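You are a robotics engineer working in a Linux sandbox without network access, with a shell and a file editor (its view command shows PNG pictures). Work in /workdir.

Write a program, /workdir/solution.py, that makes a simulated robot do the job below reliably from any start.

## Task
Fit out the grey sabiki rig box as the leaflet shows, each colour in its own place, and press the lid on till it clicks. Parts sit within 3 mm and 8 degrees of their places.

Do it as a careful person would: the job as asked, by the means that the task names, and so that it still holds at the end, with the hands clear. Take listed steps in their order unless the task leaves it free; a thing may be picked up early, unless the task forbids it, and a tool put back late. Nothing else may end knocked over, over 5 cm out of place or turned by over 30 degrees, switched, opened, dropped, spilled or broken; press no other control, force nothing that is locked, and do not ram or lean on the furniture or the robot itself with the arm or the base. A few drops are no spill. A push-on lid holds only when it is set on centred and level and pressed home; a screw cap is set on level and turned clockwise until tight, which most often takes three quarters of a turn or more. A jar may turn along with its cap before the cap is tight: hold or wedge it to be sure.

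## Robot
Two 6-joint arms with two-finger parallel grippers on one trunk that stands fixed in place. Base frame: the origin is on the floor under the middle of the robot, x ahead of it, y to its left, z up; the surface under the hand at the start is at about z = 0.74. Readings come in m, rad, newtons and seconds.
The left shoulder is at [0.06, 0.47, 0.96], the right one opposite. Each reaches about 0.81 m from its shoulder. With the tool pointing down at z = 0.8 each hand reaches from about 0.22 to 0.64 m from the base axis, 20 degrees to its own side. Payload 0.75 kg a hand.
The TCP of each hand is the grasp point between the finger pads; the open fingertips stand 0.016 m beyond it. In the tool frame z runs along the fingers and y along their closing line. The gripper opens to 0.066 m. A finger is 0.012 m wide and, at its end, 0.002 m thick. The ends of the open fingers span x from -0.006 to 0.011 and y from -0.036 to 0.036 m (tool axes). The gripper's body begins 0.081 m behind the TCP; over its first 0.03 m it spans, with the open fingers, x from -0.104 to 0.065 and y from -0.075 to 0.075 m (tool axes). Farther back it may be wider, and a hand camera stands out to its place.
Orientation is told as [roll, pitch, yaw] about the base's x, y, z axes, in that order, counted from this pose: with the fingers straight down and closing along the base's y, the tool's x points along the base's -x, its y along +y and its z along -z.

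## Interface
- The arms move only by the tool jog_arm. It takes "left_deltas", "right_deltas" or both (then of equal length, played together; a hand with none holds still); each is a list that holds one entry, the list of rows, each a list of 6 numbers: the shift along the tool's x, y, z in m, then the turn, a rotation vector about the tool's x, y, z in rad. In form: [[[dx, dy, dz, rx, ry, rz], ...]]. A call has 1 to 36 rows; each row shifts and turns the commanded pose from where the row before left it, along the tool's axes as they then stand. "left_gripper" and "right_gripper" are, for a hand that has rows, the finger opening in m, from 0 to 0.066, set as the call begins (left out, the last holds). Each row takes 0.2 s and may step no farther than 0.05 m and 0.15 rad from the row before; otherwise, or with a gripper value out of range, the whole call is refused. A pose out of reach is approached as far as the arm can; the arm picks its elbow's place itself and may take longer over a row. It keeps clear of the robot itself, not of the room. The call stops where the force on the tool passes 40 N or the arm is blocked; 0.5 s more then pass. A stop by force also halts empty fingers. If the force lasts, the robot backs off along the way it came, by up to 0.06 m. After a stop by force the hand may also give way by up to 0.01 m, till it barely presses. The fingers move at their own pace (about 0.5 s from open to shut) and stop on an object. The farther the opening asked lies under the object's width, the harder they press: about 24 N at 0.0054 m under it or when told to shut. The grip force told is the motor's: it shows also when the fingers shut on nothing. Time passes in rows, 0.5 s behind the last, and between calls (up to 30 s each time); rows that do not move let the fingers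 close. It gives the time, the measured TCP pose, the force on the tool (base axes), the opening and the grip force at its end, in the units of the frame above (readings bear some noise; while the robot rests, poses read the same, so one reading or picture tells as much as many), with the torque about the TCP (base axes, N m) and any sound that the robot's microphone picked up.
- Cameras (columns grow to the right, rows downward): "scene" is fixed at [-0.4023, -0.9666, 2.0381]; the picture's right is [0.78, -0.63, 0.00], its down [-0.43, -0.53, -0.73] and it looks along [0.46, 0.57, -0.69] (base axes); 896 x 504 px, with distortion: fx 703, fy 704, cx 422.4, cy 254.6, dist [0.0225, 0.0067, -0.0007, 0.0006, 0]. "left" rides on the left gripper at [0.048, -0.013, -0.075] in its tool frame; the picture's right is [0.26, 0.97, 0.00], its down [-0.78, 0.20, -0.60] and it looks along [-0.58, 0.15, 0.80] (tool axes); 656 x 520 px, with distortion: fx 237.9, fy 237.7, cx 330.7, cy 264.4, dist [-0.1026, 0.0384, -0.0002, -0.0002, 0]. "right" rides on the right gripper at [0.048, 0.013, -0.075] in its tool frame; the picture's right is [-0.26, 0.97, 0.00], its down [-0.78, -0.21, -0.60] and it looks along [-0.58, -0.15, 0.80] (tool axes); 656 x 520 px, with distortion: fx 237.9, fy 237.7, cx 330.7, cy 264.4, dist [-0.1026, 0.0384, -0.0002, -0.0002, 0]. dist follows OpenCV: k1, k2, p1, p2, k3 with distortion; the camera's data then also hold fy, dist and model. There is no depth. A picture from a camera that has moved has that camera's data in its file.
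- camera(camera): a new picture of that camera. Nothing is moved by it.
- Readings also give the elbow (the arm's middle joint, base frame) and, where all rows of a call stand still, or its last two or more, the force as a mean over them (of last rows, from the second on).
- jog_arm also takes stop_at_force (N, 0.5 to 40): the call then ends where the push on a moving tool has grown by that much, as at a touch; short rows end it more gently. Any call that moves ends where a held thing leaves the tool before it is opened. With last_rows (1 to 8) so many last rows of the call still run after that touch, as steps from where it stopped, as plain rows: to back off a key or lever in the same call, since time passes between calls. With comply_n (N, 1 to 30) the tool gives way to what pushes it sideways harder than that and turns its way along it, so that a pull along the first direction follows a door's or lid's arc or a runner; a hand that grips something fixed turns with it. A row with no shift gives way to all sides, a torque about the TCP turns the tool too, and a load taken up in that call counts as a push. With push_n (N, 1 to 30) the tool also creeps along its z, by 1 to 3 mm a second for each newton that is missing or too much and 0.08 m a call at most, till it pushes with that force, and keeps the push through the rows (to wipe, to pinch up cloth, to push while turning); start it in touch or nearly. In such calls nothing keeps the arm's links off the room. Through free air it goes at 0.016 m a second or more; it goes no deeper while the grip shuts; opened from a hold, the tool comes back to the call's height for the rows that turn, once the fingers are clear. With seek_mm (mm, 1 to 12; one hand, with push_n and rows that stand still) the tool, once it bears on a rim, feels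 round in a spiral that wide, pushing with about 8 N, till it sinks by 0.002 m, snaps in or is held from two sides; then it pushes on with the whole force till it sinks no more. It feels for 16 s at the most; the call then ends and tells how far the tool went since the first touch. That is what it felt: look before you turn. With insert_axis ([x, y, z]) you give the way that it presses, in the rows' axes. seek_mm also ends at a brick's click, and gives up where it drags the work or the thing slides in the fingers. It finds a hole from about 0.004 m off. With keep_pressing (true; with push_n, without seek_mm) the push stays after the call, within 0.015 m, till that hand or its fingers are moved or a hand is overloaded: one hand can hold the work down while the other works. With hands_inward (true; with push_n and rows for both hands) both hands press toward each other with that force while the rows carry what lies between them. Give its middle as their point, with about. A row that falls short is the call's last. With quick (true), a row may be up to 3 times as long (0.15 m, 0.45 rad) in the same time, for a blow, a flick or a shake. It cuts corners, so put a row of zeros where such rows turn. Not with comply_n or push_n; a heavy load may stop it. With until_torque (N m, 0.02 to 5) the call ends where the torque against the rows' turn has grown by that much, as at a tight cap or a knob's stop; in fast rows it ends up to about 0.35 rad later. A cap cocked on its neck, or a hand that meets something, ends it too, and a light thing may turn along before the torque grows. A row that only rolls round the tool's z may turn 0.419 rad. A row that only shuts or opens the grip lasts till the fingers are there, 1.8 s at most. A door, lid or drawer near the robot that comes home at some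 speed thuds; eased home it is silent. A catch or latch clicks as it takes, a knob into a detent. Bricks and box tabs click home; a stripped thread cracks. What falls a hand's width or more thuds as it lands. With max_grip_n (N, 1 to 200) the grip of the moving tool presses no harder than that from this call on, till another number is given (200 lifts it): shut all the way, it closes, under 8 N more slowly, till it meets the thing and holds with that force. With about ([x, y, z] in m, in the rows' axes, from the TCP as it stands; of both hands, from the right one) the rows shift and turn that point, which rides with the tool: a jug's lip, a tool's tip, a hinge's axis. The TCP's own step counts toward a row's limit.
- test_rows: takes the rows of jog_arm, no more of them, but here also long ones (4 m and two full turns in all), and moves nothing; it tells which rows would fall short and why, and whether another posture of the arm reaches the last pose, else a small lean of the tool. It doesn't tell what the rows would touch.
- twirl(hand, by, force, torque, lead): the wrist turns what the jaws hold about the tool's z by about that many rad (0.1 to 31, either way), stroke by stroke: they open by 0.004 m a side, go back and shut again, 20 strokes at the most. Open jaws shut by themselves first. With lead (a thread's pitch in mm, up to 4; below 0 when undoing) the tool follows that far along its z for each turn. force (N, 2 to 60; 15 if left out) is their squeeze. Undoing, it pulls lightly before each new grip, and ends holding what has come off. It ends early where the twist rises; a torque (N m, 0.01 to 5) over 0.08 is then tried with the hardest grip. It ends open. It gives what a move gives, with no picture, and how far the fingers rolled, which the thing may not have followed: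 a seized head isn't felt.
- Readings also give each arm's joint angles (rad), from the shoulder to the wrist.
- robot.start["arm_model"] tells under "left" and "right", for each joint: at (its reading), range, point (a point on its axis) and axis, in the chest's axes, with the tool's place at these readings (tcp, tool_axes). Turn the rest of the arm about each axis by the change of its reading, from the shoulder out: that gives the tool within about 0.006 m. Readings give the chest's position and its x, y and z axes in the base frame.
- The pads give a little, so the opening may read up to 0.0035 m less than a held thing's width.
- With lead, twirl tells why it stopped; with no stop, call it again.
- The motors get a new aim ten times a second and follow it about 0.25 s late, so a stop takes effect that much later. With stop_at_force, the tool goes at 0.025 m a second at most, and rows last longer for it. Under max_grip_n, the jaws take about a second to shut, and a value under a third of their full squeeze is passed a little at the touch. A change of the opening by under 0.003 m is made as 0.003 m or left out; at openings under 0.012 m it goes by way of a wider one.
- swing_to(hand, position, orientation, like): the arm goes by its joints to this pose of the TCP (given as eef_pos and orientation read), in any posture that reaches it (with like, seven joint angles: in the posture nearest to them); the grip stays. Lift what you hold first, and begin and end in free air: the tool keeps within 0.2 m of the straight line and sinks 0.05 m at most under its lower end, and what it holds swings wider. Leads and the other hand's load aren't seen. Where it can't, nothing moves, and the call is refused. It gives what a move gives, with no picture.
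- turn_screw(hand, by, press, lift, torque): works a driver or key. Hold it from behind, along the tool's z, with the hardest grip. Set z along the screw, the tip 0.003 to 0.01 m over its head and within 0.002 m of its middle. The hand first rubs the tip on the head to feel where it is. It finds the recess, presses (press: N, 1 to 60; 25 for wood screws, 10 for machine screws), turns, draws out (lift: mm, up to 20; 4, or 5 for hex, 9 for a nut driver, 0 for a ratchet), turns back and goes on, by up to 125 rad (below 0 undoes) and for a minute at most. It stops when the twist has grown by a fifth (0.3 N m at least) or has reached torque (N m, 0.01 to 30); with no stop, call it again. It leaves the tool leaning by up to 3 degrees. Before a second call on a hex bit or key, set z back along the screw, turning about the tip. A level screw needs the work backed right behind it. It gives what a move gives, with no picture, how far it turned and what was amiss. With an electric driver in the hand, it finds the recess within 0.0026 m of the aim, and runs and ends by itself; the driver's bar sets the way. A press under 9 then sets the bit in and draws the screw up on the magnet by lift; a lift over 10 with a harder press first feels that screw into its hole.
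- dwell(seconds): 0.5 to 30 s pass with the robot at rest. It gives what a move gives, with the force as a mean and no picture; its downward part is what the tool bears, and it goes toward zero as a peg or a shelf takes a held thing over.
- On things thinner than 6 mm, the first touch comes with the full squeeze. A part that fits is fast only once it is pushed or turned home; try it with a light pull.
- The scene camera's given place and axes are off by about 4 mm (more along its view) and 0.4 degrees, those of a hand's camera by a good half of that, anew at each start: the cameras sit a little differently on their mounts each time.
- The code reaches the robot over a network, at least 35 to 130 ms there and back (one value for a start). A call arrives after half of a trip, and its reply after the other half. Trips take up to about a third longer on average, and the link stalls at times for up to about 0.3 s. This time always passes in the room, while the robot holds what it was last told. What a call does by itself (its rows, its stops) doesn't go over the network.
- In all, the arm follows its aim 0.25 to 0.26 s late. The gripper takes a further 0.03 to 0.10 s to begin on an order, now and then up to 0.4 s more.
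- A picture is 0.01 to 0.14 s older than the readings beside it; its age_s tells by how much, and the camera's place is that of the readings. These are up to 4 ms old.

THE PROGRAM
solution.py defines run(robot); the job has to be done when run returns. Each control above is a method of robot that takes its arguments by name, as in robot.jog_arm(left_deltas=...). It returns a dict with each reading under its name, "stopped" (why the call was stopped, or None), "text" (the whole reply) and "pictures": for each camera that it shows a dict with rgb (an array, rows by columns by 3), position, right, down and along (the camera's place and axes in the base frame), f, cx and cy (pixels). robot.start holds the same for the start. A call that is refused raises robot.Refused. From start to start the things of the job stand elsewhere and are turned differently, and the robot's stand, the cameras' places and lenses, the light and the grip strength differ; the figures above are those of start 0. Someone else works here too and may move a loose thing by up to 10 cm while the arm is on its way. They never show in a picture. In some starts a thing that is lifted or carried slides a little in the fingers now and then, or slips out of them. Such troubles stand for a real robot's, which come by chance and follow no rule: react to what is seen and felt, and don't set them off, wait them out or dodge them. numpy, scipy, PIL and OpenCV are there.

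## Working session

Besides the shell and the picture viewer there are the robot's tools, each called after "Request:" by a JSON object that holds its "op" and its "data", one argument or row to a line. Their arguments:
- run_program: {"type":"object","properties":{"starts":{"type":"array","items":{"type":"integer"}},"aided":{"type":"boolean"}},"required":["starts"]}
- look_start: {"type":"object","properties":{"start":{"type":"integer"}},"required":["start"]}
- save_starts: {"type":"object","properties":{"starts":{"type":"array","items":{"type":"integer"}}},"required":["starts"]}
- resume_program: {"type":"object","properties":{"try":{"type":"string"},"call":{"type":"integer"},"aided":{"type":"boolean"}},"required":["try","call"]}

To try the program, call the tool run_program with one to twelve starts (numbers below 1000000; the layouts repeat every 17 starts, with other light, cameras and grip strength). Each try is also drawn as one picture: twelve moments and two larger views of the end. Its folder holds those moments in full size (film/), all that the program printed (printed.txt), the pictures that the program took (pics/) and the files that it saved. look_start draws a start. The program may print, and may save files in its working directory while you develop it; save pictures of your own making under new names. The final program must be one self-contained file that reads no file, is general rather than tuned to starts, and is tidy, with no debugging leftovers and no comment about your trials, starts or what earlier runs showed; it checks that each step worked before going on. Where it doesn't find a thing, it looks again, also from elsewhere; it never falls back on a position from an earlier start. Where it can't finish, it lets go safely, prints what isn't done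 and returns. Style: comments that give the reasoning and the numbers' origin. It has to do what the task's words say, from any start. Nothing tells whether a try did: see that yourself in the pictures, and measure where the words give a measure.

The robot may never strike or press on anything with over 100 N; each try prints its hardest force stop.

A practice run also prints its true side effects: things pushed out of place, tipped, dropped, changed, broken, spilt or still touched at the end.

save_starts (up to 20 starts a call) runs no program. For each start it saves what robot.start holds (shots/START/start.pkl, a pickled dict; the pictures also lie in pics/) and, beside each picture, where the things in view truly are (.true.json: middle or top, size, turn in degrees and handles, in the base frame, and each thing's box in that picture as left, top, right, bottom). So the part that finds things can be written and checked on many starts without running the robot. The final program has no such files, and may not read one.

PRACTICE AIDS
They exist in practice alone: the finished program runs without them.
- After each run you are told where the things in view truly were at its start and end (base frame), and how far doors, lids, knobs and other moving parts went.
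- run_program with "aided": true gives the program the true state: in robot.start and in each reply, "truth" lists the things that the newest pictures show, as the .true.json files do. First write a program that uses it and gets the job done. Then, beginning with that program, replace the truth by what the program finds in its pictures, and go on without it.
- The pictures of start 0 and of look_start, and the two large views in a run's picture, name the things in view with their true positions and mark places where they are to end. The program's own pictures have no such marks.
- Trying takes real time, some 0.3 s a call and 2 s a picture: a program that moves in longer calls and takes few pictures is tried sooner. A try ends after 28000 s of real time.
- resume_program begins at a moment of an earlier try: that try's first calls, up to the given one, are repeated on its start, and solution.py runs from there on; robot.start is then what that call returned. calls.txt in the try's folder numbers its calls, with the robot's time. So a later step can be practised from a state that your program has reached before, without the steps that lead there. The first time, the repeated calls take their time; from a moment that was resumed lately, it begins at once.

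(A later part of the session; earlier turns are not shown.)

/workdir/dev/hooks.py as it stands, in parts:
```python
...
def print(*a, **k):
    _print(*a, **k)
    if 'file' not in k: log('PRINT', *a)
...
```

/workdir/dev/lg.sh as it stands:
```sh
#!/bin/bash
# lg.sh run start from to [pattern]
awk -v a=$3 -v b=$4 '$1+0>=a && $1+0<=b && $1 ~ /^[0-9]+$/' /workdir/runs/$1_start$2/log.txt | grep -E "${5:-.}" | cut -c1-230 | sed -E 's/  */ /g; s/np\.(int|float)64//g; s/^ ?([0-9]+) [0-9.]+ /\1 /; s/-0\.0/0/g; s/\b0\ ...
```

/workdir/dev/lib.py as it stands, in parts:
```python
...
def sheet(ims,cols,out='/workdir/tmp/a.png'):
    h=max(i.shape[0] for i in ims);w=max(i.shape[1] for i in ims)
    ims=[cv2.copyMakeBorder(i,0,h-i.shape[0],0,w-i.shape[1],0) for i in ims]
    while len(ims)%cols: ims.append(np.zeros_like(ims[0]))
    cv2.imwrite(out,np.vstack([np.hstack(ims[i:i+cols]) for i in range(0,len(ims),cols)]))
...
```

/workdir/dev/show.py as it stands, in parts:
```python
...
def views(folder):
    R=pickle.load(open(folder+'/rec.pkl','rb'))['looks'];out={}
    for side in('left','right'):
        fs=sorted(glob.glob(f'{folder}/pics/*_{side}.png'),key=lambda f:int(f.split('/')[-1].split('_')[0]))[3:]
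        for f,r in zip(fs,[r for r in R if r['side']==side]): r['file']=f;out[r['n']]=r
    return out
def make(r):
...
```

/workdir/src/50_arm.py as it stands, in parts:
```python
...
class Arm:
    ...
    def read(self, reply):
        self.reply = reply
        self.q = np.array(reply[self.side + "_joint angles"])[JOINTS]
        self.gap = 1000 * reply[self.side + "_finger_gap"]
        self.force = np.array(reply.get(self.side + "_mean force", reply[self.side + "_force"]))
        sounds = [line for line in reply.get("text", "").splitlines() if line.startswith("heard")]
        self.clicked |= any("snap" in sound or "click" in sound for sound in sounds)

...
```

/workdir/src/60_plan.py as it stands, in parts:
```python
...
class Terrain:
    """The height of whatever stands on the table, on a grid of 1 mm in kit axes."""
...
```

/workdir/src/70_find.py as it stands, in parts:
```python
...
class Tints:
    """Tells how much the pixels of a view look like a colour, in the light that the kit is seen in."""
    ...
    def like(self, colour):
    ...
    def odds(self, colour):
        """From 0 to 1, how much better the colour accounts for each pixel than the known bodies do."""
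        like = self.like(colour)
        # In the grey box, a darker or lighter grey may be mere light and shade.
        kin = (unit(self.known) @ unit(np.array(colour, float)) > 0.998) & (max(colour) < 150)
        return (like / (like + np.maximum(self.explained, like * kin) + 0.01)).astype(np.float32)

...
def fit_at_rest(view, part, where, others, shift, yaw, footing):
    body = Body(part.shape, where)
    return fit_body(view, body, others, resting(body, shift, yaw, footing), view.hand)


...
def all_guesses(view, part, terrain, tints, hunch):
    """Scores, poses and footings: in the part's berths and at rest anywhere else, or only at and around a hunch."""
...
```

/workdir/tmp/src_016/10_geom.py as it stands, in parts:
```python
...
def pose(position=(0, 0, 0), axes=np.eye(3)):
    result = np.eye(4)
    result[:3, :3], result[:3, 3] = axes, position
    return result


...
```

```bash
cd /workdir; grep -an "PRINT\|SOUND" runs/017_start139/log.txt | cut -c1-150; dev/lg.sh 017 139 55 120 | head -70
```

```text
118:  64  170.8 PRINT 12 mm sinker: it slipped out of the fingers
132:  72  188.5 PRINT 12 mm sinker: the fingers have no room around it
138:  74  195.2 PRINT 12 mm sinker: the fingers have no room around it
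177:  96  255.2 PRINT 12 mm sinker: the fingers have no room around it
218: 119  319.9 PRINT 12 mm sinker: the fingers have no room around it
220: 119  319.9 PRINT Not done: 12 mm sinker, 10 mm sinker, long divider, short divider, short divider, snap carton, pink bead tube, green bead tube, 
55 move l at [-30.3 44.5 55.3] off (0.9 -0.4 2.6 | -0.3 -0.5 -0.3) lag [0 1 3 -7 1 2] sag [0 8 3 0 5 3] F [-0.8, 1.5, 6.4] gap 12.8
55 passes (0 0 -0.5 | 0 0 0) True part off (1.1 -0.5 2.1 | -0.3 -0.5 -0.3)
55 GO_IN 14 mm sinker True height 0 final
56 fingers l 28.0 -> 27.7 N 0.1 {}
57 move l at [-30.4 46. 82.9] off (0 0.8 1.9 | -0.1 -0.3 0) lag [0 39 21 -3 -5 3] sag [0 8 3 0 5 3] F [0.3, -0.7, -1.8] gap 27.7
58 look l score 0.64 news (0.2 -0.4 0.3 | 0 0 0) off (0.2 0.3 2.2 | -0.1 -0.3 -0.1)
58 confirm 14 mm sinker 0.56/51 0.56/55 0.50/56 0.44/65 0.58/51 moved (0.3 -0.1 0 | -0.7 0.1 0.1) (2, 0.15)
58 == FIT 14 mm sinker True (0.3 -0.1 0 | -0.7 0.1 0.1)
58 pick 12 mm sinker ('left', 384, 12.0)
59 land l at [-152.4 306.3 86.2] off (0.7 -0.4 1.5 | -0.2 -0.5 -0.3) lag [3 2 -1 -2 3 3] sag [0 8 3 0 5 3] F [0.3, -0.3, 1.3] gap 27.7
59 travel l [-153. 307. 85.] z [0. 0. -1.] q [0.52 0.11 2.22 0. 0.82 -0.56]
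60 look l score 0.72 news (0.4 0.4 -0.2 | 0 0 0) off (1.1 0 1.2 | -0.2 -0.5 -0.3)
60 see 12 mm sinker True 0.66/54 0.66/54 moved (-0.2 0.2 0 | 0.3 -0.3 0) at [-155.2 310.2 24.5] (2, 0.15)
61 move l at [-152.7 306.5 44. ] off (0.7 -0.3 0.1 | -0.1 -0.3 -0.3) lag [-1 5 -1 0 -1 -3] sag [0 6 4 0 2 2] F [0.2, -1.2, 0.7] gap 27.7
62 fingers l 0 -> 10.7 N 32.5 {'max_grip_n': 200}
63 look l score 0.76 news (-0.1 0 0.1 | 0 0 -0.1) off (0.6 -0.4 0.2 | -0.1 -0.3 -0.3)
63 see 12 mm sinker True 0.61/36 moved (0.2 0.1 0 | -0.2 0.8 -0.1) at [-155. 310.3 24.5] (2, 0.15)
63 berth (array([-32.1, 70.3, 33.7]), np.True_)
64 STOPPED stopped in row 22 (left hand): the held thing left the tool; the commanded pose is now the measured one
64 land l at [-46.2 96.4 113.5] off (-16.4 29.9 22.6 | 0.5 -0.1 0.1) lag [0 0 0 0 0 0] sag [0 6 4 0 2 2] F [-2.3, 1.1, -0.5] gap 0
64 PRINT 12 mm sinker: it slipped out of the fingers
65 move l at [-45.4 95.4 162.4] off (0.8 -1.0 12.4 | -1.0 -1.1 0) lag [0 18 13 0 -4 2] sag [0 6 4 0 2 2] F [0.6, -0.1, -2.4] gap 0
67 land l at [-30.7 112.3 147.6] off (-0.1 0.8 -2.4 | 0 0.1 0) lag [1 7 5 -2 -1 -4] sag [0 6 4 0 2 2] F [-0.1, -0.2, 1.0] gap 66.0
67 travel l [-31. 112. 150.] z [0. 0. -1.] q [0.73 0.65 1.11 0.01 1.4 0.7 ]
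68 look l score 0.64 news (-0.4 -0.1 0 | 0 0 0.1) off (-0.4 0.7 -2.3 | 0 0.1 0.1)
68 search 12 mm sinker 0.99 [17.9 60.9 11.8] z[-1. 02 05] x[0.02 -1. -0. ] (4, 1.5)
69 land l at [-56.7 212.2 220.7] off (0.4 1.0 0.7 | 0.2 -0.1 -0.2) lag [1 5 1 0 4 1] sag [-1 6 8 0 0 1] F [-0.2, 0.2, 1.7] gap 66.0
69 travel l [-57. 211. 220.] z [0. 0. -1.] q [0.6 0.3 1.43 0. 1.42 0.56]
70 look l score 0.61 news (0.5 0.3 0.4 | 0 -0.1 0.2) off (0.9 1.3 1.1 | 0.1 -0.2 0)
71 land l at [-117.5 20.4 219.4] off (-1.0 -0.8 -3.5 | 0.2 0.3 -0.2) lag [-2 8 3 5 1 -5] sag [-1 5 7 -1 0 0] F [0.3, 0.2, 1.2] gap 66.0
71 travel l [-116. 21. 223.] z [0.09 0. -1. ] q [0.99 0.64 0.89 06 1.58 0.96]
72 look l score 0.65 news (-0.1 -0.3 0.8 | -0.1 0 0) off (-1.1 -1.1 -2.8 | 0.1 0.2 -0.2)
72 search 12 mm sinker 1.16 [23.5 60.1 10.1] z[1. 01 0.04] x[0.01 1. -0. ] (4, 1.5)
72 pick 12 mm sinker None
72 PRINT 12 mm sinker: the fingers have no room around it
73 land l at [15.3 73. 152.5] off (0.6 1.7 -2.6 | 0.2 0.3 0.2) lag [-1 10 3 5 4 -4] sag [0 6 8 0 -1 0] F [0.6, -0.7, 2.0] gap 66.0
73 travel l [15. 71. 155.] z [0.17 0. -0.98] q [0.77 0.82 0.8 -0.12 1.42 0.75]
74 look l score 0.70 news (0.1 -0.1 -0.3 | 0 0.1 0) off (0.8 1.6 -2.9 | 0.2 0.4 0.1)
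74 search 12 mm sinker 1.12 [13.3 -28.3 10.6] z[1. 0.02 0.09] x[02 1. -0. ] (4, 1.5)
74 pick 12 mm sinker None
74 PRINT 12 mm sinker: the fingers have no room around it
75 land l at [-38.6 -18.2 152.9] off (-2.3 -1.0 -1.2 | 0.2 0.2 -0.2) lag [0 10 1 6 7 -5] sag [-2 8 8 1 0 -1] F [-0.5, 0.7, 1.6] gap 66.0
75 travel l [-36. -17. 154.] z [0.42 0. -0.91] q [1.01 0.85 0.79 -0.38 1.3 1.05]
76 look l score 0.64 news (-0.6 -0.7 0.4 | -0.1 0 0) off (-2.9 -1.7 -0.7 | 0.1 0.2 -0.2)
76 search 12 mm sinker 1.02 [12.7 29.2 11.3] z[-0.98 0.06 -0.21] x[06 -1. 01] (4, 1.5)
77 land l at [9.5 51.9 206.2] off (0.6 0.8 1.4 | -0.3 -0.2 0.2) lag [1 4 5 3 0 2] sag [0 9 7 2 1 -1] F [0.3, 0.2, 1.6] gap 66.0
77 travel l [9. 51. 205.] z [0.57 0. -0.82] q [0.91 0.61 1.12 -0.54 1.09 1.07]
78 look l score 0.77 news (-0.6 -0.8 -0.1 | 0 0.1 0) off (0 0 1.4 | -0.3 -0.1 0.2)
79 land l at [-116.9 20.8 222.2] off (-0.4 -0.3 -0.7 | 0 0.1 -0.3) lag [-2 5 3 0 2 -6] sag [0 7 8 1 0 1] F [1.1, 0.2, 0.4] gap 66.0
79 travel l [-116. 21. 223.] z [0.09 0. -1. ] q [0.99 0.63 0.9 07 1.58 0.96]
80 look l score 0.65 news (0 0.4 -0.5 | 0.1 0 0) off (-0.3 0.1 -1.2 | 0.1 0.1 -0.2)
80 search 12 mm sinker 1.09 [24.8 16.9 9.6] z[1. 0.02 0.03] x[02 1. 01] (4, 1.5)
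81 land l at [-179.5 320.5 241.6] off (0.9 0.4 2.5 | -0.3 -0.3 0) lag [-2 1 -1 0 4 -2] sag [0 6 9 2 0 -1] F [0.1, -0.1, 2.2] gap 66.0
81 travel l [-180. 320. 239.] z [0.02 -0. -1. ] q [0.52 -0.25 2.03 0. 1.35 0.52]
82 land r at [11.7 -181.4 207.4] off (-1.8 1.5 -0.6 | 0 0.2 0.2) lag [0 3 1 6 6 -6] sag [-2 4 7 0 2 -3] F [0.5, -0.4, 1.6] gap 66.0
82 travel r [14. -183. 208.] z [0.57 0. -0.82] q [0.73 0.33 1.57 -0.5 0.86 1.07]
83 look r score 0.82 news (2.2 -0.5 -0.6 | -0.1 0 -0.2) off (0.4 0.9 -1.2 | -0.1 0.2 0)
84 land r at [-81.9 -242.2 220.1] off (-0.4 0.7 0.1 | 0.3 0.1 0.1) lag [2 3 2 2 4 -3] sag [0 4 7 1 2 -3] F [0, 0.8, 1.7] gap 66.0
84 travel r [-81. -243. 220.] z [0. 0. -1.] q [0.59 0.21 1.57 0.04 1.37 0.65]
85 look r score 0.66 news (0.5 -0.5 0 | 0 0 -0.2) off (0 0.2 0.1 | 0.3 0.1 -0.1)
86 land r at [-176.6 -342.3 243.6] off (2.0 -1.5 0.8 | -0.2 -0.5 0.1) lag [-2 2 0 0 2 -10] sag [-1 3 7 3 2 -4] F [0.6, 0.1, 1.5] gap 66.0
86 travel r [-179. -341. 243.] z [0.03 02 -1. ] q [0.53 -0.25 2.04 01 1.35 0.53]
87 land l at [-57.2 210.1 221. ] off (0 -1.0 1.0 | 0 -0.1 0.1) lag [-1 4 -2 -2 5 -1] sag [-2 4 8 3 0 -2] F [0.3, 0.3, 0.8] gap 66.0
87 travel l [-57. 211. 220.] z [0. 0. -1.] q [0.6 0.3 1.43 0.01 1.42 0.57]
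88 look l score 0.61 news (-0.1 0.7 -0.6 | 0.1 0.1 0.1) off (-0.1 -0.3 0.4 | 0.1 -0.1 0.1)
89 land l at [18.6 261.4 204.8] off (-0.3 0.3 0 | -0.2 -0.3 0.1) lag [2 1 6 0 -2 6] sag [-1 4 7 2 1 -1] F [0.8, 0.9, 1.7] gap 66.0
89 travel l [19. 261. 205.] z [0.57 0. -0.82] q [0.55 0.16 1.82 -0.49 0.7 0.84]
90 look l score 0.86 news (0 0.1 -0.2 | 0.1 0 -0.1) off (-0.4 0.3 -0.2 | -0.1 -0.2 0.1)
91 land l at [-180.8 319.9 240.1] off (-0.2 -0.6 1.4 | -0.2 -0.1 -0.4) lag [2 0 1 -2 3 0] sag [-1 3 9 -1 -2 3] F [0.4, 0.2, 1.7] gap 66.0
91 travel l [-181. 320. 239.] z [0.02 -0. -1. ] q [0.53 -0.25 2.04 0. 1.35 0.52]
```

```bash
cd /workdir && grep -an "PRINT\|SOUND" runs/017_start151/log.txt | cut -c1-150; dev/lg.sh 017 151 43 70 | head -50
```

```text
90:  49  123.1 PRINT 14 mm sinker: it slipped out of the fingers
91:  50  125.3 SOUND heard: thud, thud, thud, thud
133:  73  186.2 PRINT 14 mm sinker: the fingers have no room around it
173:  96  256.1 PRINT 14 mm sinker: the fingers have no room around it
211: 118  317.1 PRINT 14 mm sinker: the fingers have no room around it
251: 141  386.7 PRINT 14 mm sinker: the fingers have no room around it
253: 141  386.7 PRINT Not done: 14 mm sinker, 12 mm sinker, 10 mm sinker, long divider, short divider, short divider, snap carton, pink bead tube, gre
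43 look l score 0.61 news (-0.1 0.1 0.3 | 0 0 0) off (-0.7 0.7 0.3 | -0.2 -0.2 0.1)
43 confirm 16 mm sinker 0.74/62 0.69/66 0.52/73 0.41/83 0.77/61 moved (-0.4 0.1 0 | -0.6 0.5 0) (2, 0.15)
43 == FIT 16 mm sinker True (-0.4 0.1 0 | -0.6 0.5 0)
43 pick 14 mm sinker ('left', 192, 14.0)
44 land l at [-152.8 186.7 85.4] off (1.2 0.3 0.7 | -0.1 -0.2 0) lag [1 2 0 -3 3 0] sag [1 3 8 0 1 0] F [0.6, -0.2, 1.2] gap 26.9
44 travel l [-154. 186. 85.] z [0. 0. -1.] q [0.61 0.31 1.92 0.01 0.91 -0.71]
45 look l score 0.63 news (0.5 -0.8 0.6 | -0.2 -0.1 0) off (1.7 -0.5 1.4 | -0.3 -0.3 0)
45 see 14 mm sinker True 0.67/52 0.67/52 moved (0.2 -0.1 0 | -0.3 -0.5 -0.1) at [-154.8 189.9 24.5] (2, 0.15)
46 move l at [-153.9 187. 44.8] off (0.1 0.6 0.8 | 0.1 0 0.1) lag [-3 0 2 3 5 -3] sag [0 2 7 1 0 -1] F [0.8, -0.6, 0.8] gap 26.9
47 fingers l 0 -> 12.9 N 28.3 {'max_grip_n': 200}
48 look l score 0.68 news (0 -0.4 -0.2 | 0 0 0) off (0.1 0.2 0.6 | 0 -0.1 0.1)
48 see 14 mm sinker True 0.53/46 moved (0 -0.1 0 | 0.7 0.9 -0.2) at [-154.9 189.8 24.5] (2, 0.15)
48 berth (array([-32. , 48.1, 33.6]), np.True_)
49 STOPPED stopped in row 13 (left hand): the held thing left the tool; the commanded pose is now the measured one
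49 land l at [-141.9 172.4 112.5] off (-110.8 127.4 21.2 | 1.0 -0.2 0.1) lag [0 0 0 0 0 0] sag [0 2 7 1 0 -1] F [0.3, -0.4, -0.9] gap 0
49 PRINT 14 mm sinker: it slipped out of the fingers
50 SOUND heard: thud, thud, thud, thud
50 move l at [-140. 170.7 158.4] off (1.9 -1.7 8.4 | -0.7 -0.9 0) lag [0 15 6 3 -1 1] sag [0 2 7 1 0 -1] F [-0.2, -0.6, -3.2] gap 0
52 land l at [-120.2 186.4 150.1] off (0.9 0.3 0.1 | 0 0 0.4) lag [0 4 -2 -2 5 0] sag [0 2 7 1 0 -1] F [0.6, 0.2, 1.0] gap 65.5
52 travel l [-121. 186. 150.] z [0. 0. -1.] q [0.56 0.28 1.71 0.02 1.15 0.56]
53 look l score 0.68 news (0 0 0.3 | 0 0 0) off (0.9 0.3 0.4 | -0.1 0 0.4)
54 land l at [-51.6 211.6 217.7] off (1.8 1.3 -2.3 | 0 0.2 -0.1) lag [-3 10 -3 1 3 -2] sag [-1 3 6 1 0 0] F [-0.8, 1.1, -0.2] gap 65.5
54 travel l [-53. 210. 220.] z [0. 0. -1.] q [0.43 0.38 1.33 0.02 1.44 0.42]
55 look l score 0.63 news (0 0.9 -0.2 | 0.1 0 0.1) off (1.8 2.2 -2.5 | 0.1 0.2 0.1)
55 search 14 mm sinker 0.86 [7.4 82.2 10.9] z[-1. 03 -0.1 ] x[0.03 -1. 0. ] (4, 1.5)
56 land l at [-94.8 19.2 221.2] off (-1.4 -1.1 1.2 | 0 -0.2 0.1) lag [-1 40 2 2 2 2] sag [-3 5 5 1 0 -2] F [5.6, -6.0, 1.3] gap 65.5
56 travel l [-93. 20. 220.] z [0. 0. -1.] q [0.8 0.72 0.74 0.01 1.68 0.79]
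57 look l score 0.66 news (-0.3 -0.1 0.7 | 0 0 0) off (-1.7 -1.2 1.9 | 0 -0.2 0.2)
57 search 14 mm sinker 0.97 [17. 29.9 27.5] z[0.07 -0.14 0.99] x[1. -0. 07] (4, 1.5)
58 land l at [-13.5 390.1 219.4] off (-0.1 -0.2 -0.6 | -0.2 0.1 -0.2) lag [0 5 -1 1 4 0] sag [-1 4 6 1 0 1] F [0.9, 0.1, 1.3] gap 65.5
58 travel l [-13. 390. 220.] z [0. 0. -1.] q [0.03 0.36 1.35 0.02 1.44 0.02]
59 look l score 0.67 news (1.2 1.0 0 | 0 -0.1 0) off (1.1 0.8 -0.6 | -0.2 0 -0.2)
60 land l at [3.4 258.6 198.3] off (-0.9 -1.7 -0.2 | 0.3 0.1 -0.4) lag [0 5 -1 5 6 -9] sag [-2 5 5 2 0 -1] F [-0.1, -0.4, 2.0] gap 65.5
60 travel l [4. 260. 198.] z [0.64 0. -0.77] q [0.41 0.17 1.88 -0.53 0.52 0.79]
61 look l score 0.91 news (-0.5 -0.4 -0.3 | 0 0 0) off (-1.4 -2.1 -0.5 | 0.3 0.1 -0.4)
62 land l at [10.8 49.6 204.1] off (-1.2 -0.7 -2.9 | -0.1 0.3 0.1) lag [-1 7 2 9 3 -2] sag [0 5 5 2 1 -3] F [0.5, -0.5, 0.6] gap 65.5
62 travel l [12. 50. 207.] z [0.57 0. -0.82] q [0.77 0.6 1.14 -0.48 1.01 0.94]
63 look l score 0.79 news (-0.1 -1.0 0.3 | 0.1 0 -0.1) off (-1.3 -1.7 -2.6 | 0 0.3 0)
64 land l at [-227.6 272.6 242.2] off (1.0 1.3 1.9 | 0 -0.1 0.2) lag [-3 4 -6 0 9 -1] sag [1 6 6 3 1 -2] F [0.5, 0.3, 1.0] gap 65.5
64 travel l [-229. 271. 240.] z [0.01 0.01 -1. ] q [0.52 -0.25 2.03 0. 1.35 0.53]
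65 land r at [-82.8 -242.9 222.2] off (0.4 1.4 2.2 | 0.1 -0.3 0.1) lag [0 5 -7 4 5 -5] sag [0 6 7 2 0 -2] F [0.2, 0.5, 1.4] gap 65.5
65 travel r [-83. -244. 220.] z [0. 0. -1.] q [0.65 0.44 1.22 04 1.47 0.62]
66 look r score 0.68 news (-0.5 -1.1 -0.2 | 0.5 -0.2 -0.4) off (-0.1 0.3 2.0 | 0.6 -0.4 -0.3)
67 land r at [10.6 -184.9 206.7] off (-1.5 -0.6 -0.4 | 0.1 -0.1 -0.1) lag [0 -1 10 1 -2 2] sag [1 5 4 1 0 -2] F [0.5, 0.5, 1.0] gap 65.5
67 travel r [12. -184. 207.] z [0.57 0. -0.82] q [0.77 0.56 1.19 -0.54 0.98 0.93]
68 look r score 0.81 news (1.3 0.4 -1.6 | 0 0 0) off (-0.3 -0.2 -2.0 | 0.1 -0.1 0)
69 land r at [7.3 -392.3 232.7] off (-0.6 2.0 7.9 | 0.4 -0.7 0.3) lag [7 26 -1 -2 5 -4] sag [1 3 9 0 -2 1] F [4.0, 1.9, 1.0] gap 65.5
69 travel r [8. -394. 225.] z [0.17 0. -0.98] q [0.32 0.37 1.31 09 1.29 0.29]
70 look r score 0.83 news (-0.4 2.5 0 | 0 -0.2 0.1) off (-1.0 4.5 7.9 | 0.3 -0.9 0.4)
70 pick 14 mm sinker ('left', 283, 14.0)
```

```bash
cd /workdir && cat dev/show.py | head -50; python3 dev/show.py 017 139 68,70,72,76 0.9
```

```text
# show.py run start n[,n..] [scale] [crop]: pictures with the believed edges
exec(open('/workdir/dev/lib.py').read())
def load_view(folder,rec):
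    fs=sorted(glob.glob(f'{folder}/pics/*_{rec["side"]}.png'));R=rec
    return fs
def views(folder):
    R=pickle.load(open(folder+'/rec.pkl','rb'))['looks'];out={}
    for side in('left','right'):
        fs=sorted(glob.glob(f'{folder}/pics/*_{side}.png'),key=lambda f:int(f.split('/')[-1].split('_')[0]))[3:]
        for f,r in zip(fs,[r for r in R if r['side']==side]): r['file']=f;out[r['n']]=r
    return out
def make(r):
    j=json.load(open(r['file'][:-3]+'json'));j['rgb']=cv2.imread(r['file'])[:,:,::-1];v=View(j);v.pose=r['pose']
    parts=[p for g in leaflet_steps() for p in g]
    for p,(n,T) in zip(parts,r['parts']): p.pose=T
    v.load=None
    if r['load']:
        c=[p for p in parts if p.name==r['load']];held=r['tool']@r['in_hand']
        v.load=c[r.get('which') or 0] if len(c)>1 else c[0];v.load.pose=held
    v.fingers=[Body(sh,r['tool']@pose(s*r['gap']/2*Y)) for s,sh in FINGERS.items()];v.hand=v.fingers
    v.parts=parts;v.fix=[Body(kit_shape())]+[Body(EASEL,T) for T in r['easel']];v.rec=r
    return v
if __name__=='__main__' and len(sys.argv)>3:
    V=views(f'/workdir/runs/{sys.argv[1]}_start{sys.argv[2]}');sc=float(sys.argv[4]) if len(sys.argv)>4 else 1
    crop=list(map(int,sys.argv[5].split(','))) if len(sys.argv)>5 else [0,0,656,520];ims=[];plain=len(sys.argv)>6
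    for n in map(int,sys.argv[3].split(',')):
        v=make(V[n]);P=[p for p in v.parts if p.pose is not None]
        im=(cv2.resize(v.rgb[:,:,::-1]/255,None,fx=sc,fy=sc,interpolation=cv2.INTER_CUBIC).clip(0,1)**.75*255).astype(np.uint8)
        for bodies,others,col in(() if plain else((v.fix[:1],P,(0,255,0)),(P,v.fix,(255,0,255)))):
            for u in v.pixels(Edges(v,bodies,others,3000,shun=v.fingers).points): x,y=np.round((u+.5)*sc-.5).astype(int);im[y:y+1+(sc>2.5),x:x+1+(sc>2.5)]=col
        im=im[int(crop[1]*sc):int(crop[3]*sc),int(crop[0]*sc):int(crop[2]*sc)].copy();cv2.putText(im,str(n),(5,18),0,.6,(0,255,255),1);ims.append(im)
    sheet(ims,max(1,min(len(ims),int(1500//ims[0].shape[1]))))
```

View /workdir/tmp/a.png

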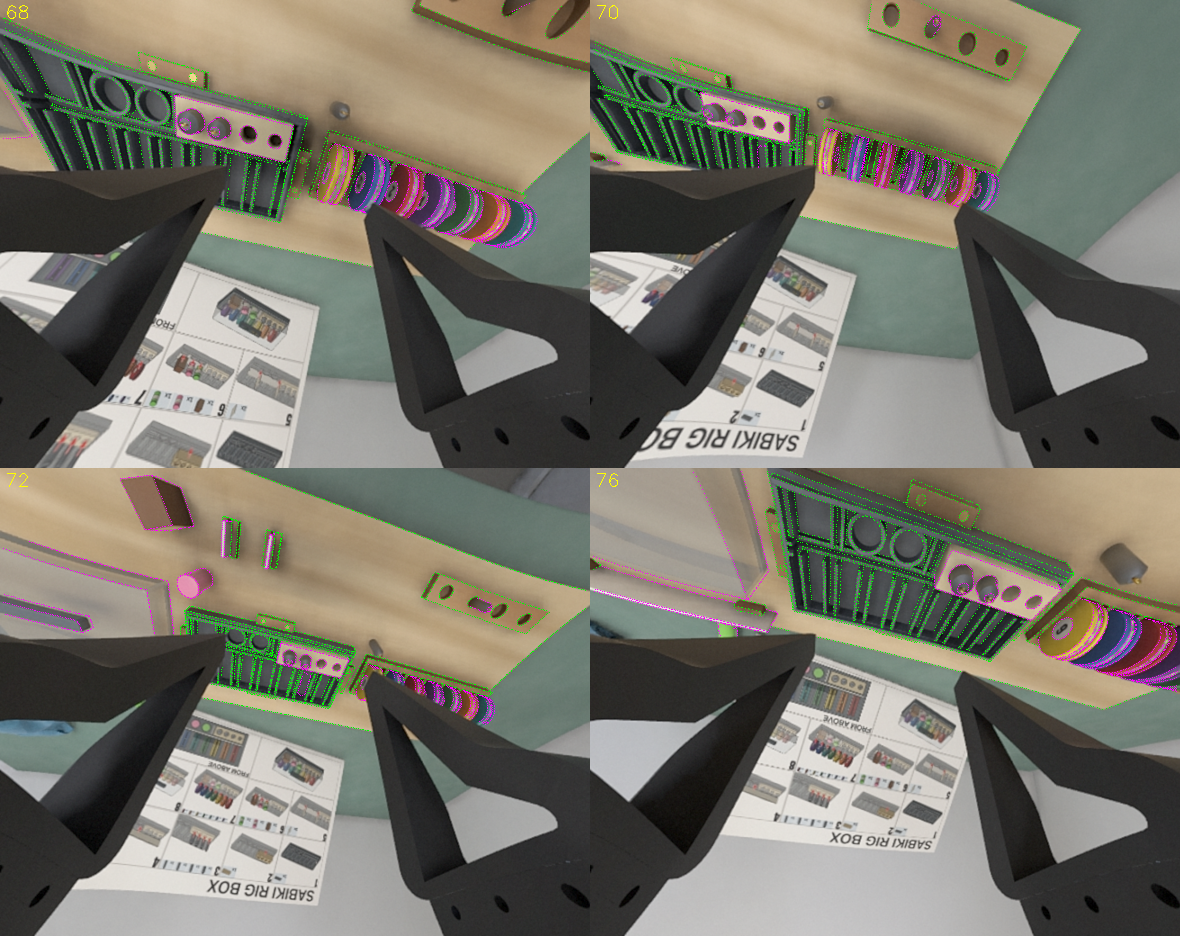

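```bash
cd /workdir && cat dev/lib.py; cat > tmp/t8.py <<'E'
import sys;A=sys.argv[1:];sys.argv=sys.argv[:1]
exec(open('/workdir/dev/show.py').read())
V=views(f'/workdir/runs/{A[0]}_start{A[1]}');ims=[]
for n in map(int,A[3].split(',')):
    v=make(V[n]);part=[p for p in v.parts if p.name==A[2]][0];others=v.fix+[p for p in v.parts if p is not part and p.pose is not None]
    T=Terrain(others);t=Tints(v,others)
    for o,w,f in all_guesses(v,part,T,t,None):
        m=fit_at_rest(v,part,w,others,3,8,f);print(n,'outline %.2f'%o,w[:3,3].round(),w[:3,2].round(1),'edges %.2f/%d'%(m.score,m.count),m.pose[:3,3].round())
    ims+=[cv2.cvtColor((x*255).clip(0,255).astype(np.uint8),cv2.COLOR_GRAY2BGR) for x in (t.like(part.colour),t.odds(part.colour))]
sheet(ims,2)
E
python3 tmp/t8.py 017 139 "12 mm sinker" 68,76
```

```text
import os
os.environ['OMP_NUM_THREADS']='1';os.environ['OPENBLAS_NUM_THREADS']='1'
import sys,pickle,json,glob,time
for f in sorted(glob.glob('/workdir/src/*.py')): exec(compile(open(f).read(),f,'exec'))
np.set_printoptions(suppress=True,linewidth=200,precision=2)
def draw(view,edges,sc=2,g=0.7,im=None,col=(0,255,0)):
    if im is None: im=(cv2.resize(view.rgb[:,:,::-1]/255,None,fx=sc,fy=sc,interpolation=cv2.INTER_CUBIC).clip(0,1)**g*255).astype(np.uint8)
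    for u in view.pixels(edges.points): 
        x,y=np.round((u+.5)*sc-.5).astype(int);im[max(y,0):y+min(sc,2),max(x,0):x+min(sc,2)]=col
    return im
def truth(st):
    seen={}
    for c in ['scene','right','left']:
        for t in json.load(open(f'/workdir/shots/{st}/pics/000_{c}.true.json'))['things']: seen[(t['name'],tuple(t['centre']))]=t
    return list(seen.values())
def origin(st):
    st%=17;return np.array([480+50*(st==15),10-50*(st==0)+50*(st in(1,8,10,15)),758.])
def start(st): return pickle.load(open(f'/workdir/shots/{st}/start.pkl','rb'))
def sheet(ims,cols,out='/workdir/tmp/a.png'):
    h=max(i.shape[0] for i in ims);w=max(i.shape[1] for i in ims)
    ims=[cv2.copyMakeBorder(i,0,h-i.shape[0],0,w-i.shape[1],0) for i in ims]
    while len(ims)%cols: ims.append(np.zeros_like(ims[0]))
    cv2.imwrite(out,np.vstack([np.hstack(ims[i:i+cols]) for i in range(0,len(ims),cols)]))
def offline(run,st,n=-1):
    """A bench in the recorded state of a look, with ideal calibration."""
    class R: pass
    r=R();r.start=start(st%17);b=Bench(r);rec=pickle.load(open(f'/workdir/runs/{run}_start{st}/rec.pkl','rb'))['looks']
    rec=rec[n] if n<0 else [x for x in rec if x['n']<=n][-1]
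    for a in b.arms: a.calibration=Calibration(a.links,pose(origin(st)),a.q)
    b.fixtures+=[Body(EASEL,T) for T in rec['easel']];b.ground=Terrain(b.fixtures)
    for p,(_,T) in zip(b.parts,rec['parts']): p.pose=T
    return b
68 outline 0.38 [22. 90. 26.] [0. 0. 1.] edges 0.46/33 [22. 88. 26.]
68 outline 0.33 [22. 60. 26.] [0. 0. 1.] edges 0.38/31 [23. 61. 26.]
68 outline 0.29 [10. 60. 26.] [0. 0. 1.] edges 0.37/39 [14. 68. 26.]
68 outline 0.40 [24. 60. 10.] [ 1. -0.  0.] edges 0.59/57 [27. 61. 11.]
68 outline 0.38 [20. 90. 10.] [-1.  0.  0.] edges 0.58/51 [19. 92. 10.]
68 outline 0.35 [14. 60. 10.] [-1.  0.  0.] edges 0.67/51 [18. 61. 11.]
76 outline 0.39 [-35. -84.  26.] [0. 0. 1.] edges 0.39/50 [-35. -84.  26.]
76 outline 0.25 [13.  0. 26.] [0. 0. 1.] edges 0.37/36 [15.  3. 26.]
76 outline 0.36 [14. 30. 10.] [-1.  0.  0.] edges 0.64/37 [13. 29. 11.]
76 outline 0.34 [14. 60. 10.] [-1.  0.  0.] edges 0.72/31 [12. 59. 10.]
76 outline 0.34 [ 11. -60.  10.] [-1.  0.  0.] edges 0.48/63 [ 14. -59.  12.]
```

View /workdir/tmp/a.png

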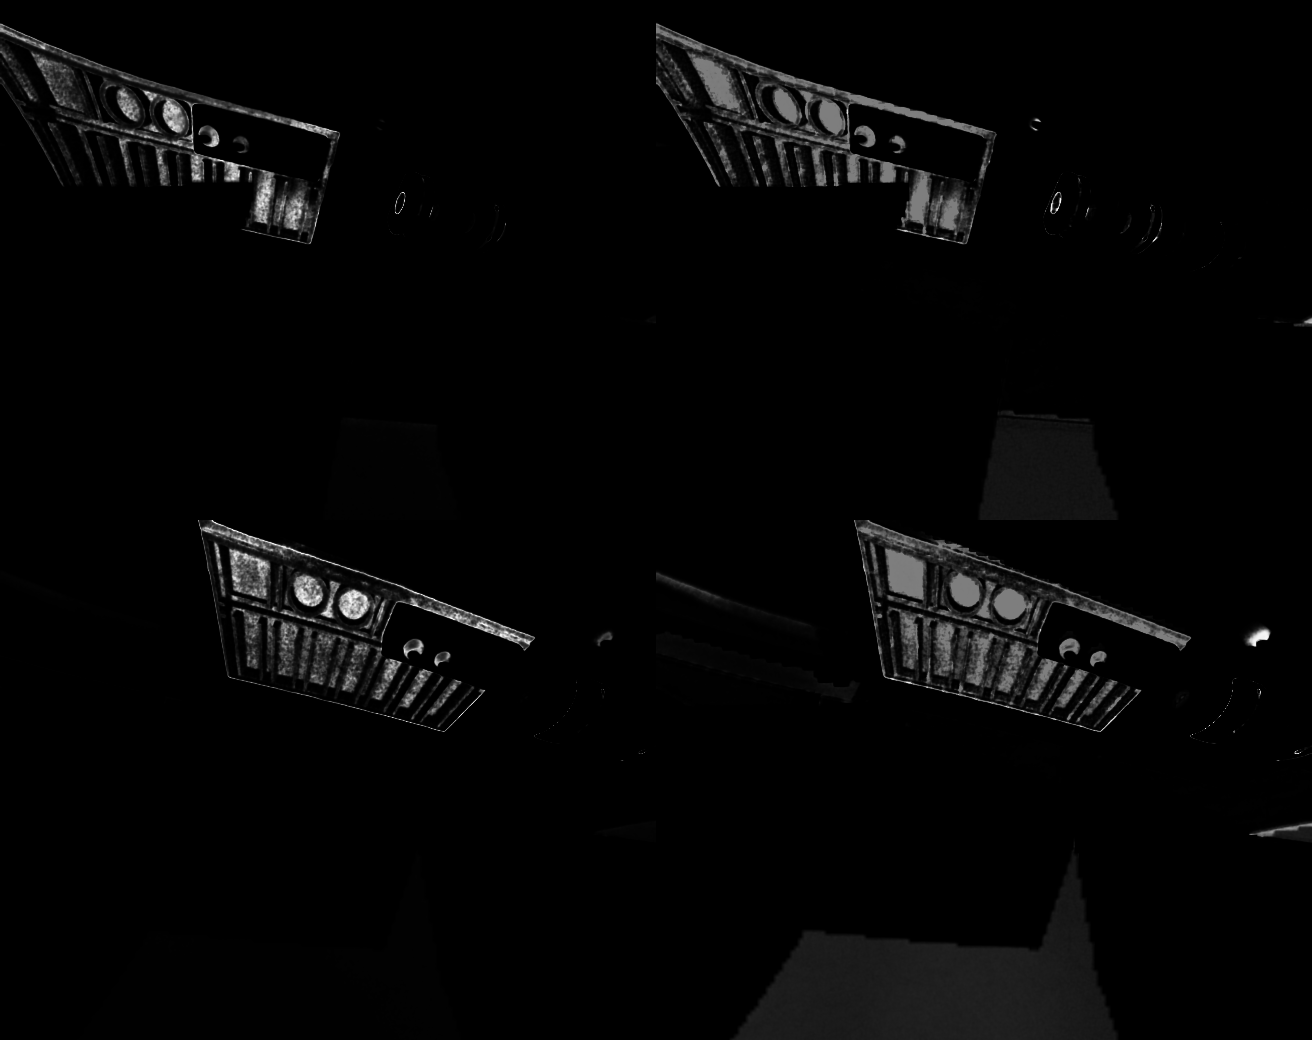

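```bash
cd /workdir && for f in runs/01[0-7]_*/log.txt; do grep -a -B1 "slipped out" $f | grep -av "^--" | sed -E 's/ +/ /g' | awk -v f=${f:5:12} '{ if ($0 ~ /PRINT/) print f, $1, $2, $4,$5,$6, "|", prev; prev=substr($0,1,75) }'; done; ls -d runs/01[0-7]_* | wc -l; grep -an "carton" runs/017_start148/log.txt | grep -a "GO_IN\|FIT\|PRINT\|confirm" | cut -c1-260; grep -a "review" runs/017_*/log.txt | cut -c1-160
```

```text
011_start13/ 134 261.7 10 mm sinker: |  134 261.7 move l at [-36.6 90.2 79.9] off (-2.2 -1.4 0.6 | 0.0 0.1 -0.2) l
011_start5/l 35 79.6 sinker rack: it |  35 79.6 land l at [-40.5 58.4 106.8] off (-10.5 3.8 31.4 | 0.3 -0.1 -0.2) 
012_start9/l 75 177.9 lid: it slipped |  75 177.9 land r at [ -24.1 -243.6 122.3] off (-24.1 -234.8 19.2 | 0.3 1.0 
013_start106 212 482.8 snap carton: it |  212 482.8 land r at [ -60.1 -129.2 121.4] off (-33.3 -39.7 24.6 | 0.0 0.4 
015_start106 212 441.1 long divider: it |  212 441.1 land r at [ 78.3 -260. 70. ] off (-1.7 -1.5 10.9 | 0.5 -0.0 -0.4
016_start119 87 210.3 12 mm sinker: |  87 210.3 land l at [-153.6 306.3 82.9] off (-121.6 237.9 -8.1 | 1.8 1.5 0.
016_start133 352 855.8 lid: it slipped |  352 855.8 land r at [-116.3 -278.8 93. ] off (-116.3 -271.1 -12.8 | -0.5 -
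016_start134 26 65.5 sinker rack: it |  26 65.5 land l at [-135.1 69.8 108.7] off (-105.1 15.3 34.4 | 0.1 -0.8 -0.
017_start139 64 170.8 12 mm sinker: |  64 170.8 land l at [-46.2 96.4 113.5] off (-16.4 29.9 22.6 | 0.5 -0.1 0.1)
017_start151 49 123.1 14 mm sinker: |  49 123.1 land l at [-141.9 172.4 112.5] off (-110.8 127.4 21.2 | 1.0 -0.2 
017_start152 151 362.5 snap carton: it |  151 362.5 land r at [-111.4 -209.9 121.4] off (-80.7 -126.6 24.9 | 0.0 -0.
60
258: 135  327.1 PRINT snap carton: the pose is out of reach
277: 146  360.0   GO_IN snap carton True height 0 relay
305: 162  401.1   GO_IN snap carton True height 0 final
309: 165  404.7    confirm snap carton 0.55/101 0.57/104 0.46/106 0.47/141 0.59/102 moved (0.9 0.6 -0.0 | 0.4 1.8 -0.2) (2, 0.15)
310: 165  404.7 == FIT snap carton True (0.9 0.6 -0.0 | 0.4 1.8 -0.2)
runs/017_start136/log.txt: 342  854.7    review S0.65 S0.55 S0.50 S0.53 S0.91 S0.85 S0.87 S0.67 S0.69 S0.66 S0.67 S0.71 S0.69 S0.71 S0.66 S0.64 S0.71
runs/017_start136/log.txt: 360  894.7    review S0.69 S0.65 S0.61 S0.59 S0.56 S0.90 S0.84 S0.92 S0.69 S0.76 S0.69 S0.72 S0.75 S0.75 S0.78 S0.69 S0.68 S0.76
runs/017_start137/log.txt: 257  603.8    review S0.82 S0.74 S0.71 S0.62 S0.47 S0.93 S0.85 S0.86 S0.64 S0.65 S0.70 S0.70 S0.70 S0.71 S0.76 S0.72 S0.69 S0.77
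runs/017_start140/log.txt: 316  784.7    review S0.77 S0.67 S0.65 S0.54 S0.51 S0.90 S0.84 S0.85 S0.63 S0.69 S0.60 S0.68 S0.67 S0.66 S0.71 S0.65 S0.65 S0.72
runs/017_start141/log.txt: 297  736.7    review S0.78 S0.71 S0.69 S0.70 S0.48 S0.92 S0.87 S0.87 S0.69 S0.72 S0.67 S0.73 S0.69 S0.71 S0.78 S0.71 S0.73 S0.79
runs/017_start143/log.txt: 307  773.1    review S0.83 S0.75 S0.68 S0.62 S0.57 S0.79 S0.90 S0.88 S0.68 S0.72 S0.67 S0.70 S0.69 S0.72 S0.77 S0.71 S0.71 S0.77
runs/017_start144/log.txt: 268  628.2    review S0.84 S0.73 S0.70 S0.65 S0.48 S0.94 S0.85 S0.84 S0.66 S0.67 S0.67 S0.72 S0.69 S0.71 S0.77 S0.68 S0.68 S0.74
runs/017_start146/log.txt: 276  663.0    review S0.76 S0.64 S0.63 S0.54 S0.45 S0.91 S0.83 S0.78 S0.66 S0.70 S0.67 S0.65 S0.66 S0.65 S0.70 S0.64 S0.65 S0.72
runs/017_start148/log.txt: 321  784.5    review S0.76 S0.72 S0.68 S0.63 S0.58 S0.77 S0.85 S0.91 S0.31 S0.68 S0.68 S0.57 S0.75 S0.75 S0.78 S0.72 S0.69 S0.75
runs/017_start150/log.txt: 318  803.8    review S0.78 S0.59 S0.62 S0.57 S0.49 S0.90 S0.88 S0.89 S0.62 S0.65 S0.61 S0.64 S0.65 S0.65 S0.72 S0.62 S0.68 S0.71
runs/017_start152/log.txt: 341  835.6    review S0.73 S0.69 S0.62 S0.60 S0.48 S0.86 S0.85 S0.89 S0.57 S0.67 S0.65 S0.68 S0.67 S0.65 S0.69 S0.64 S0.63 S0.70
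```

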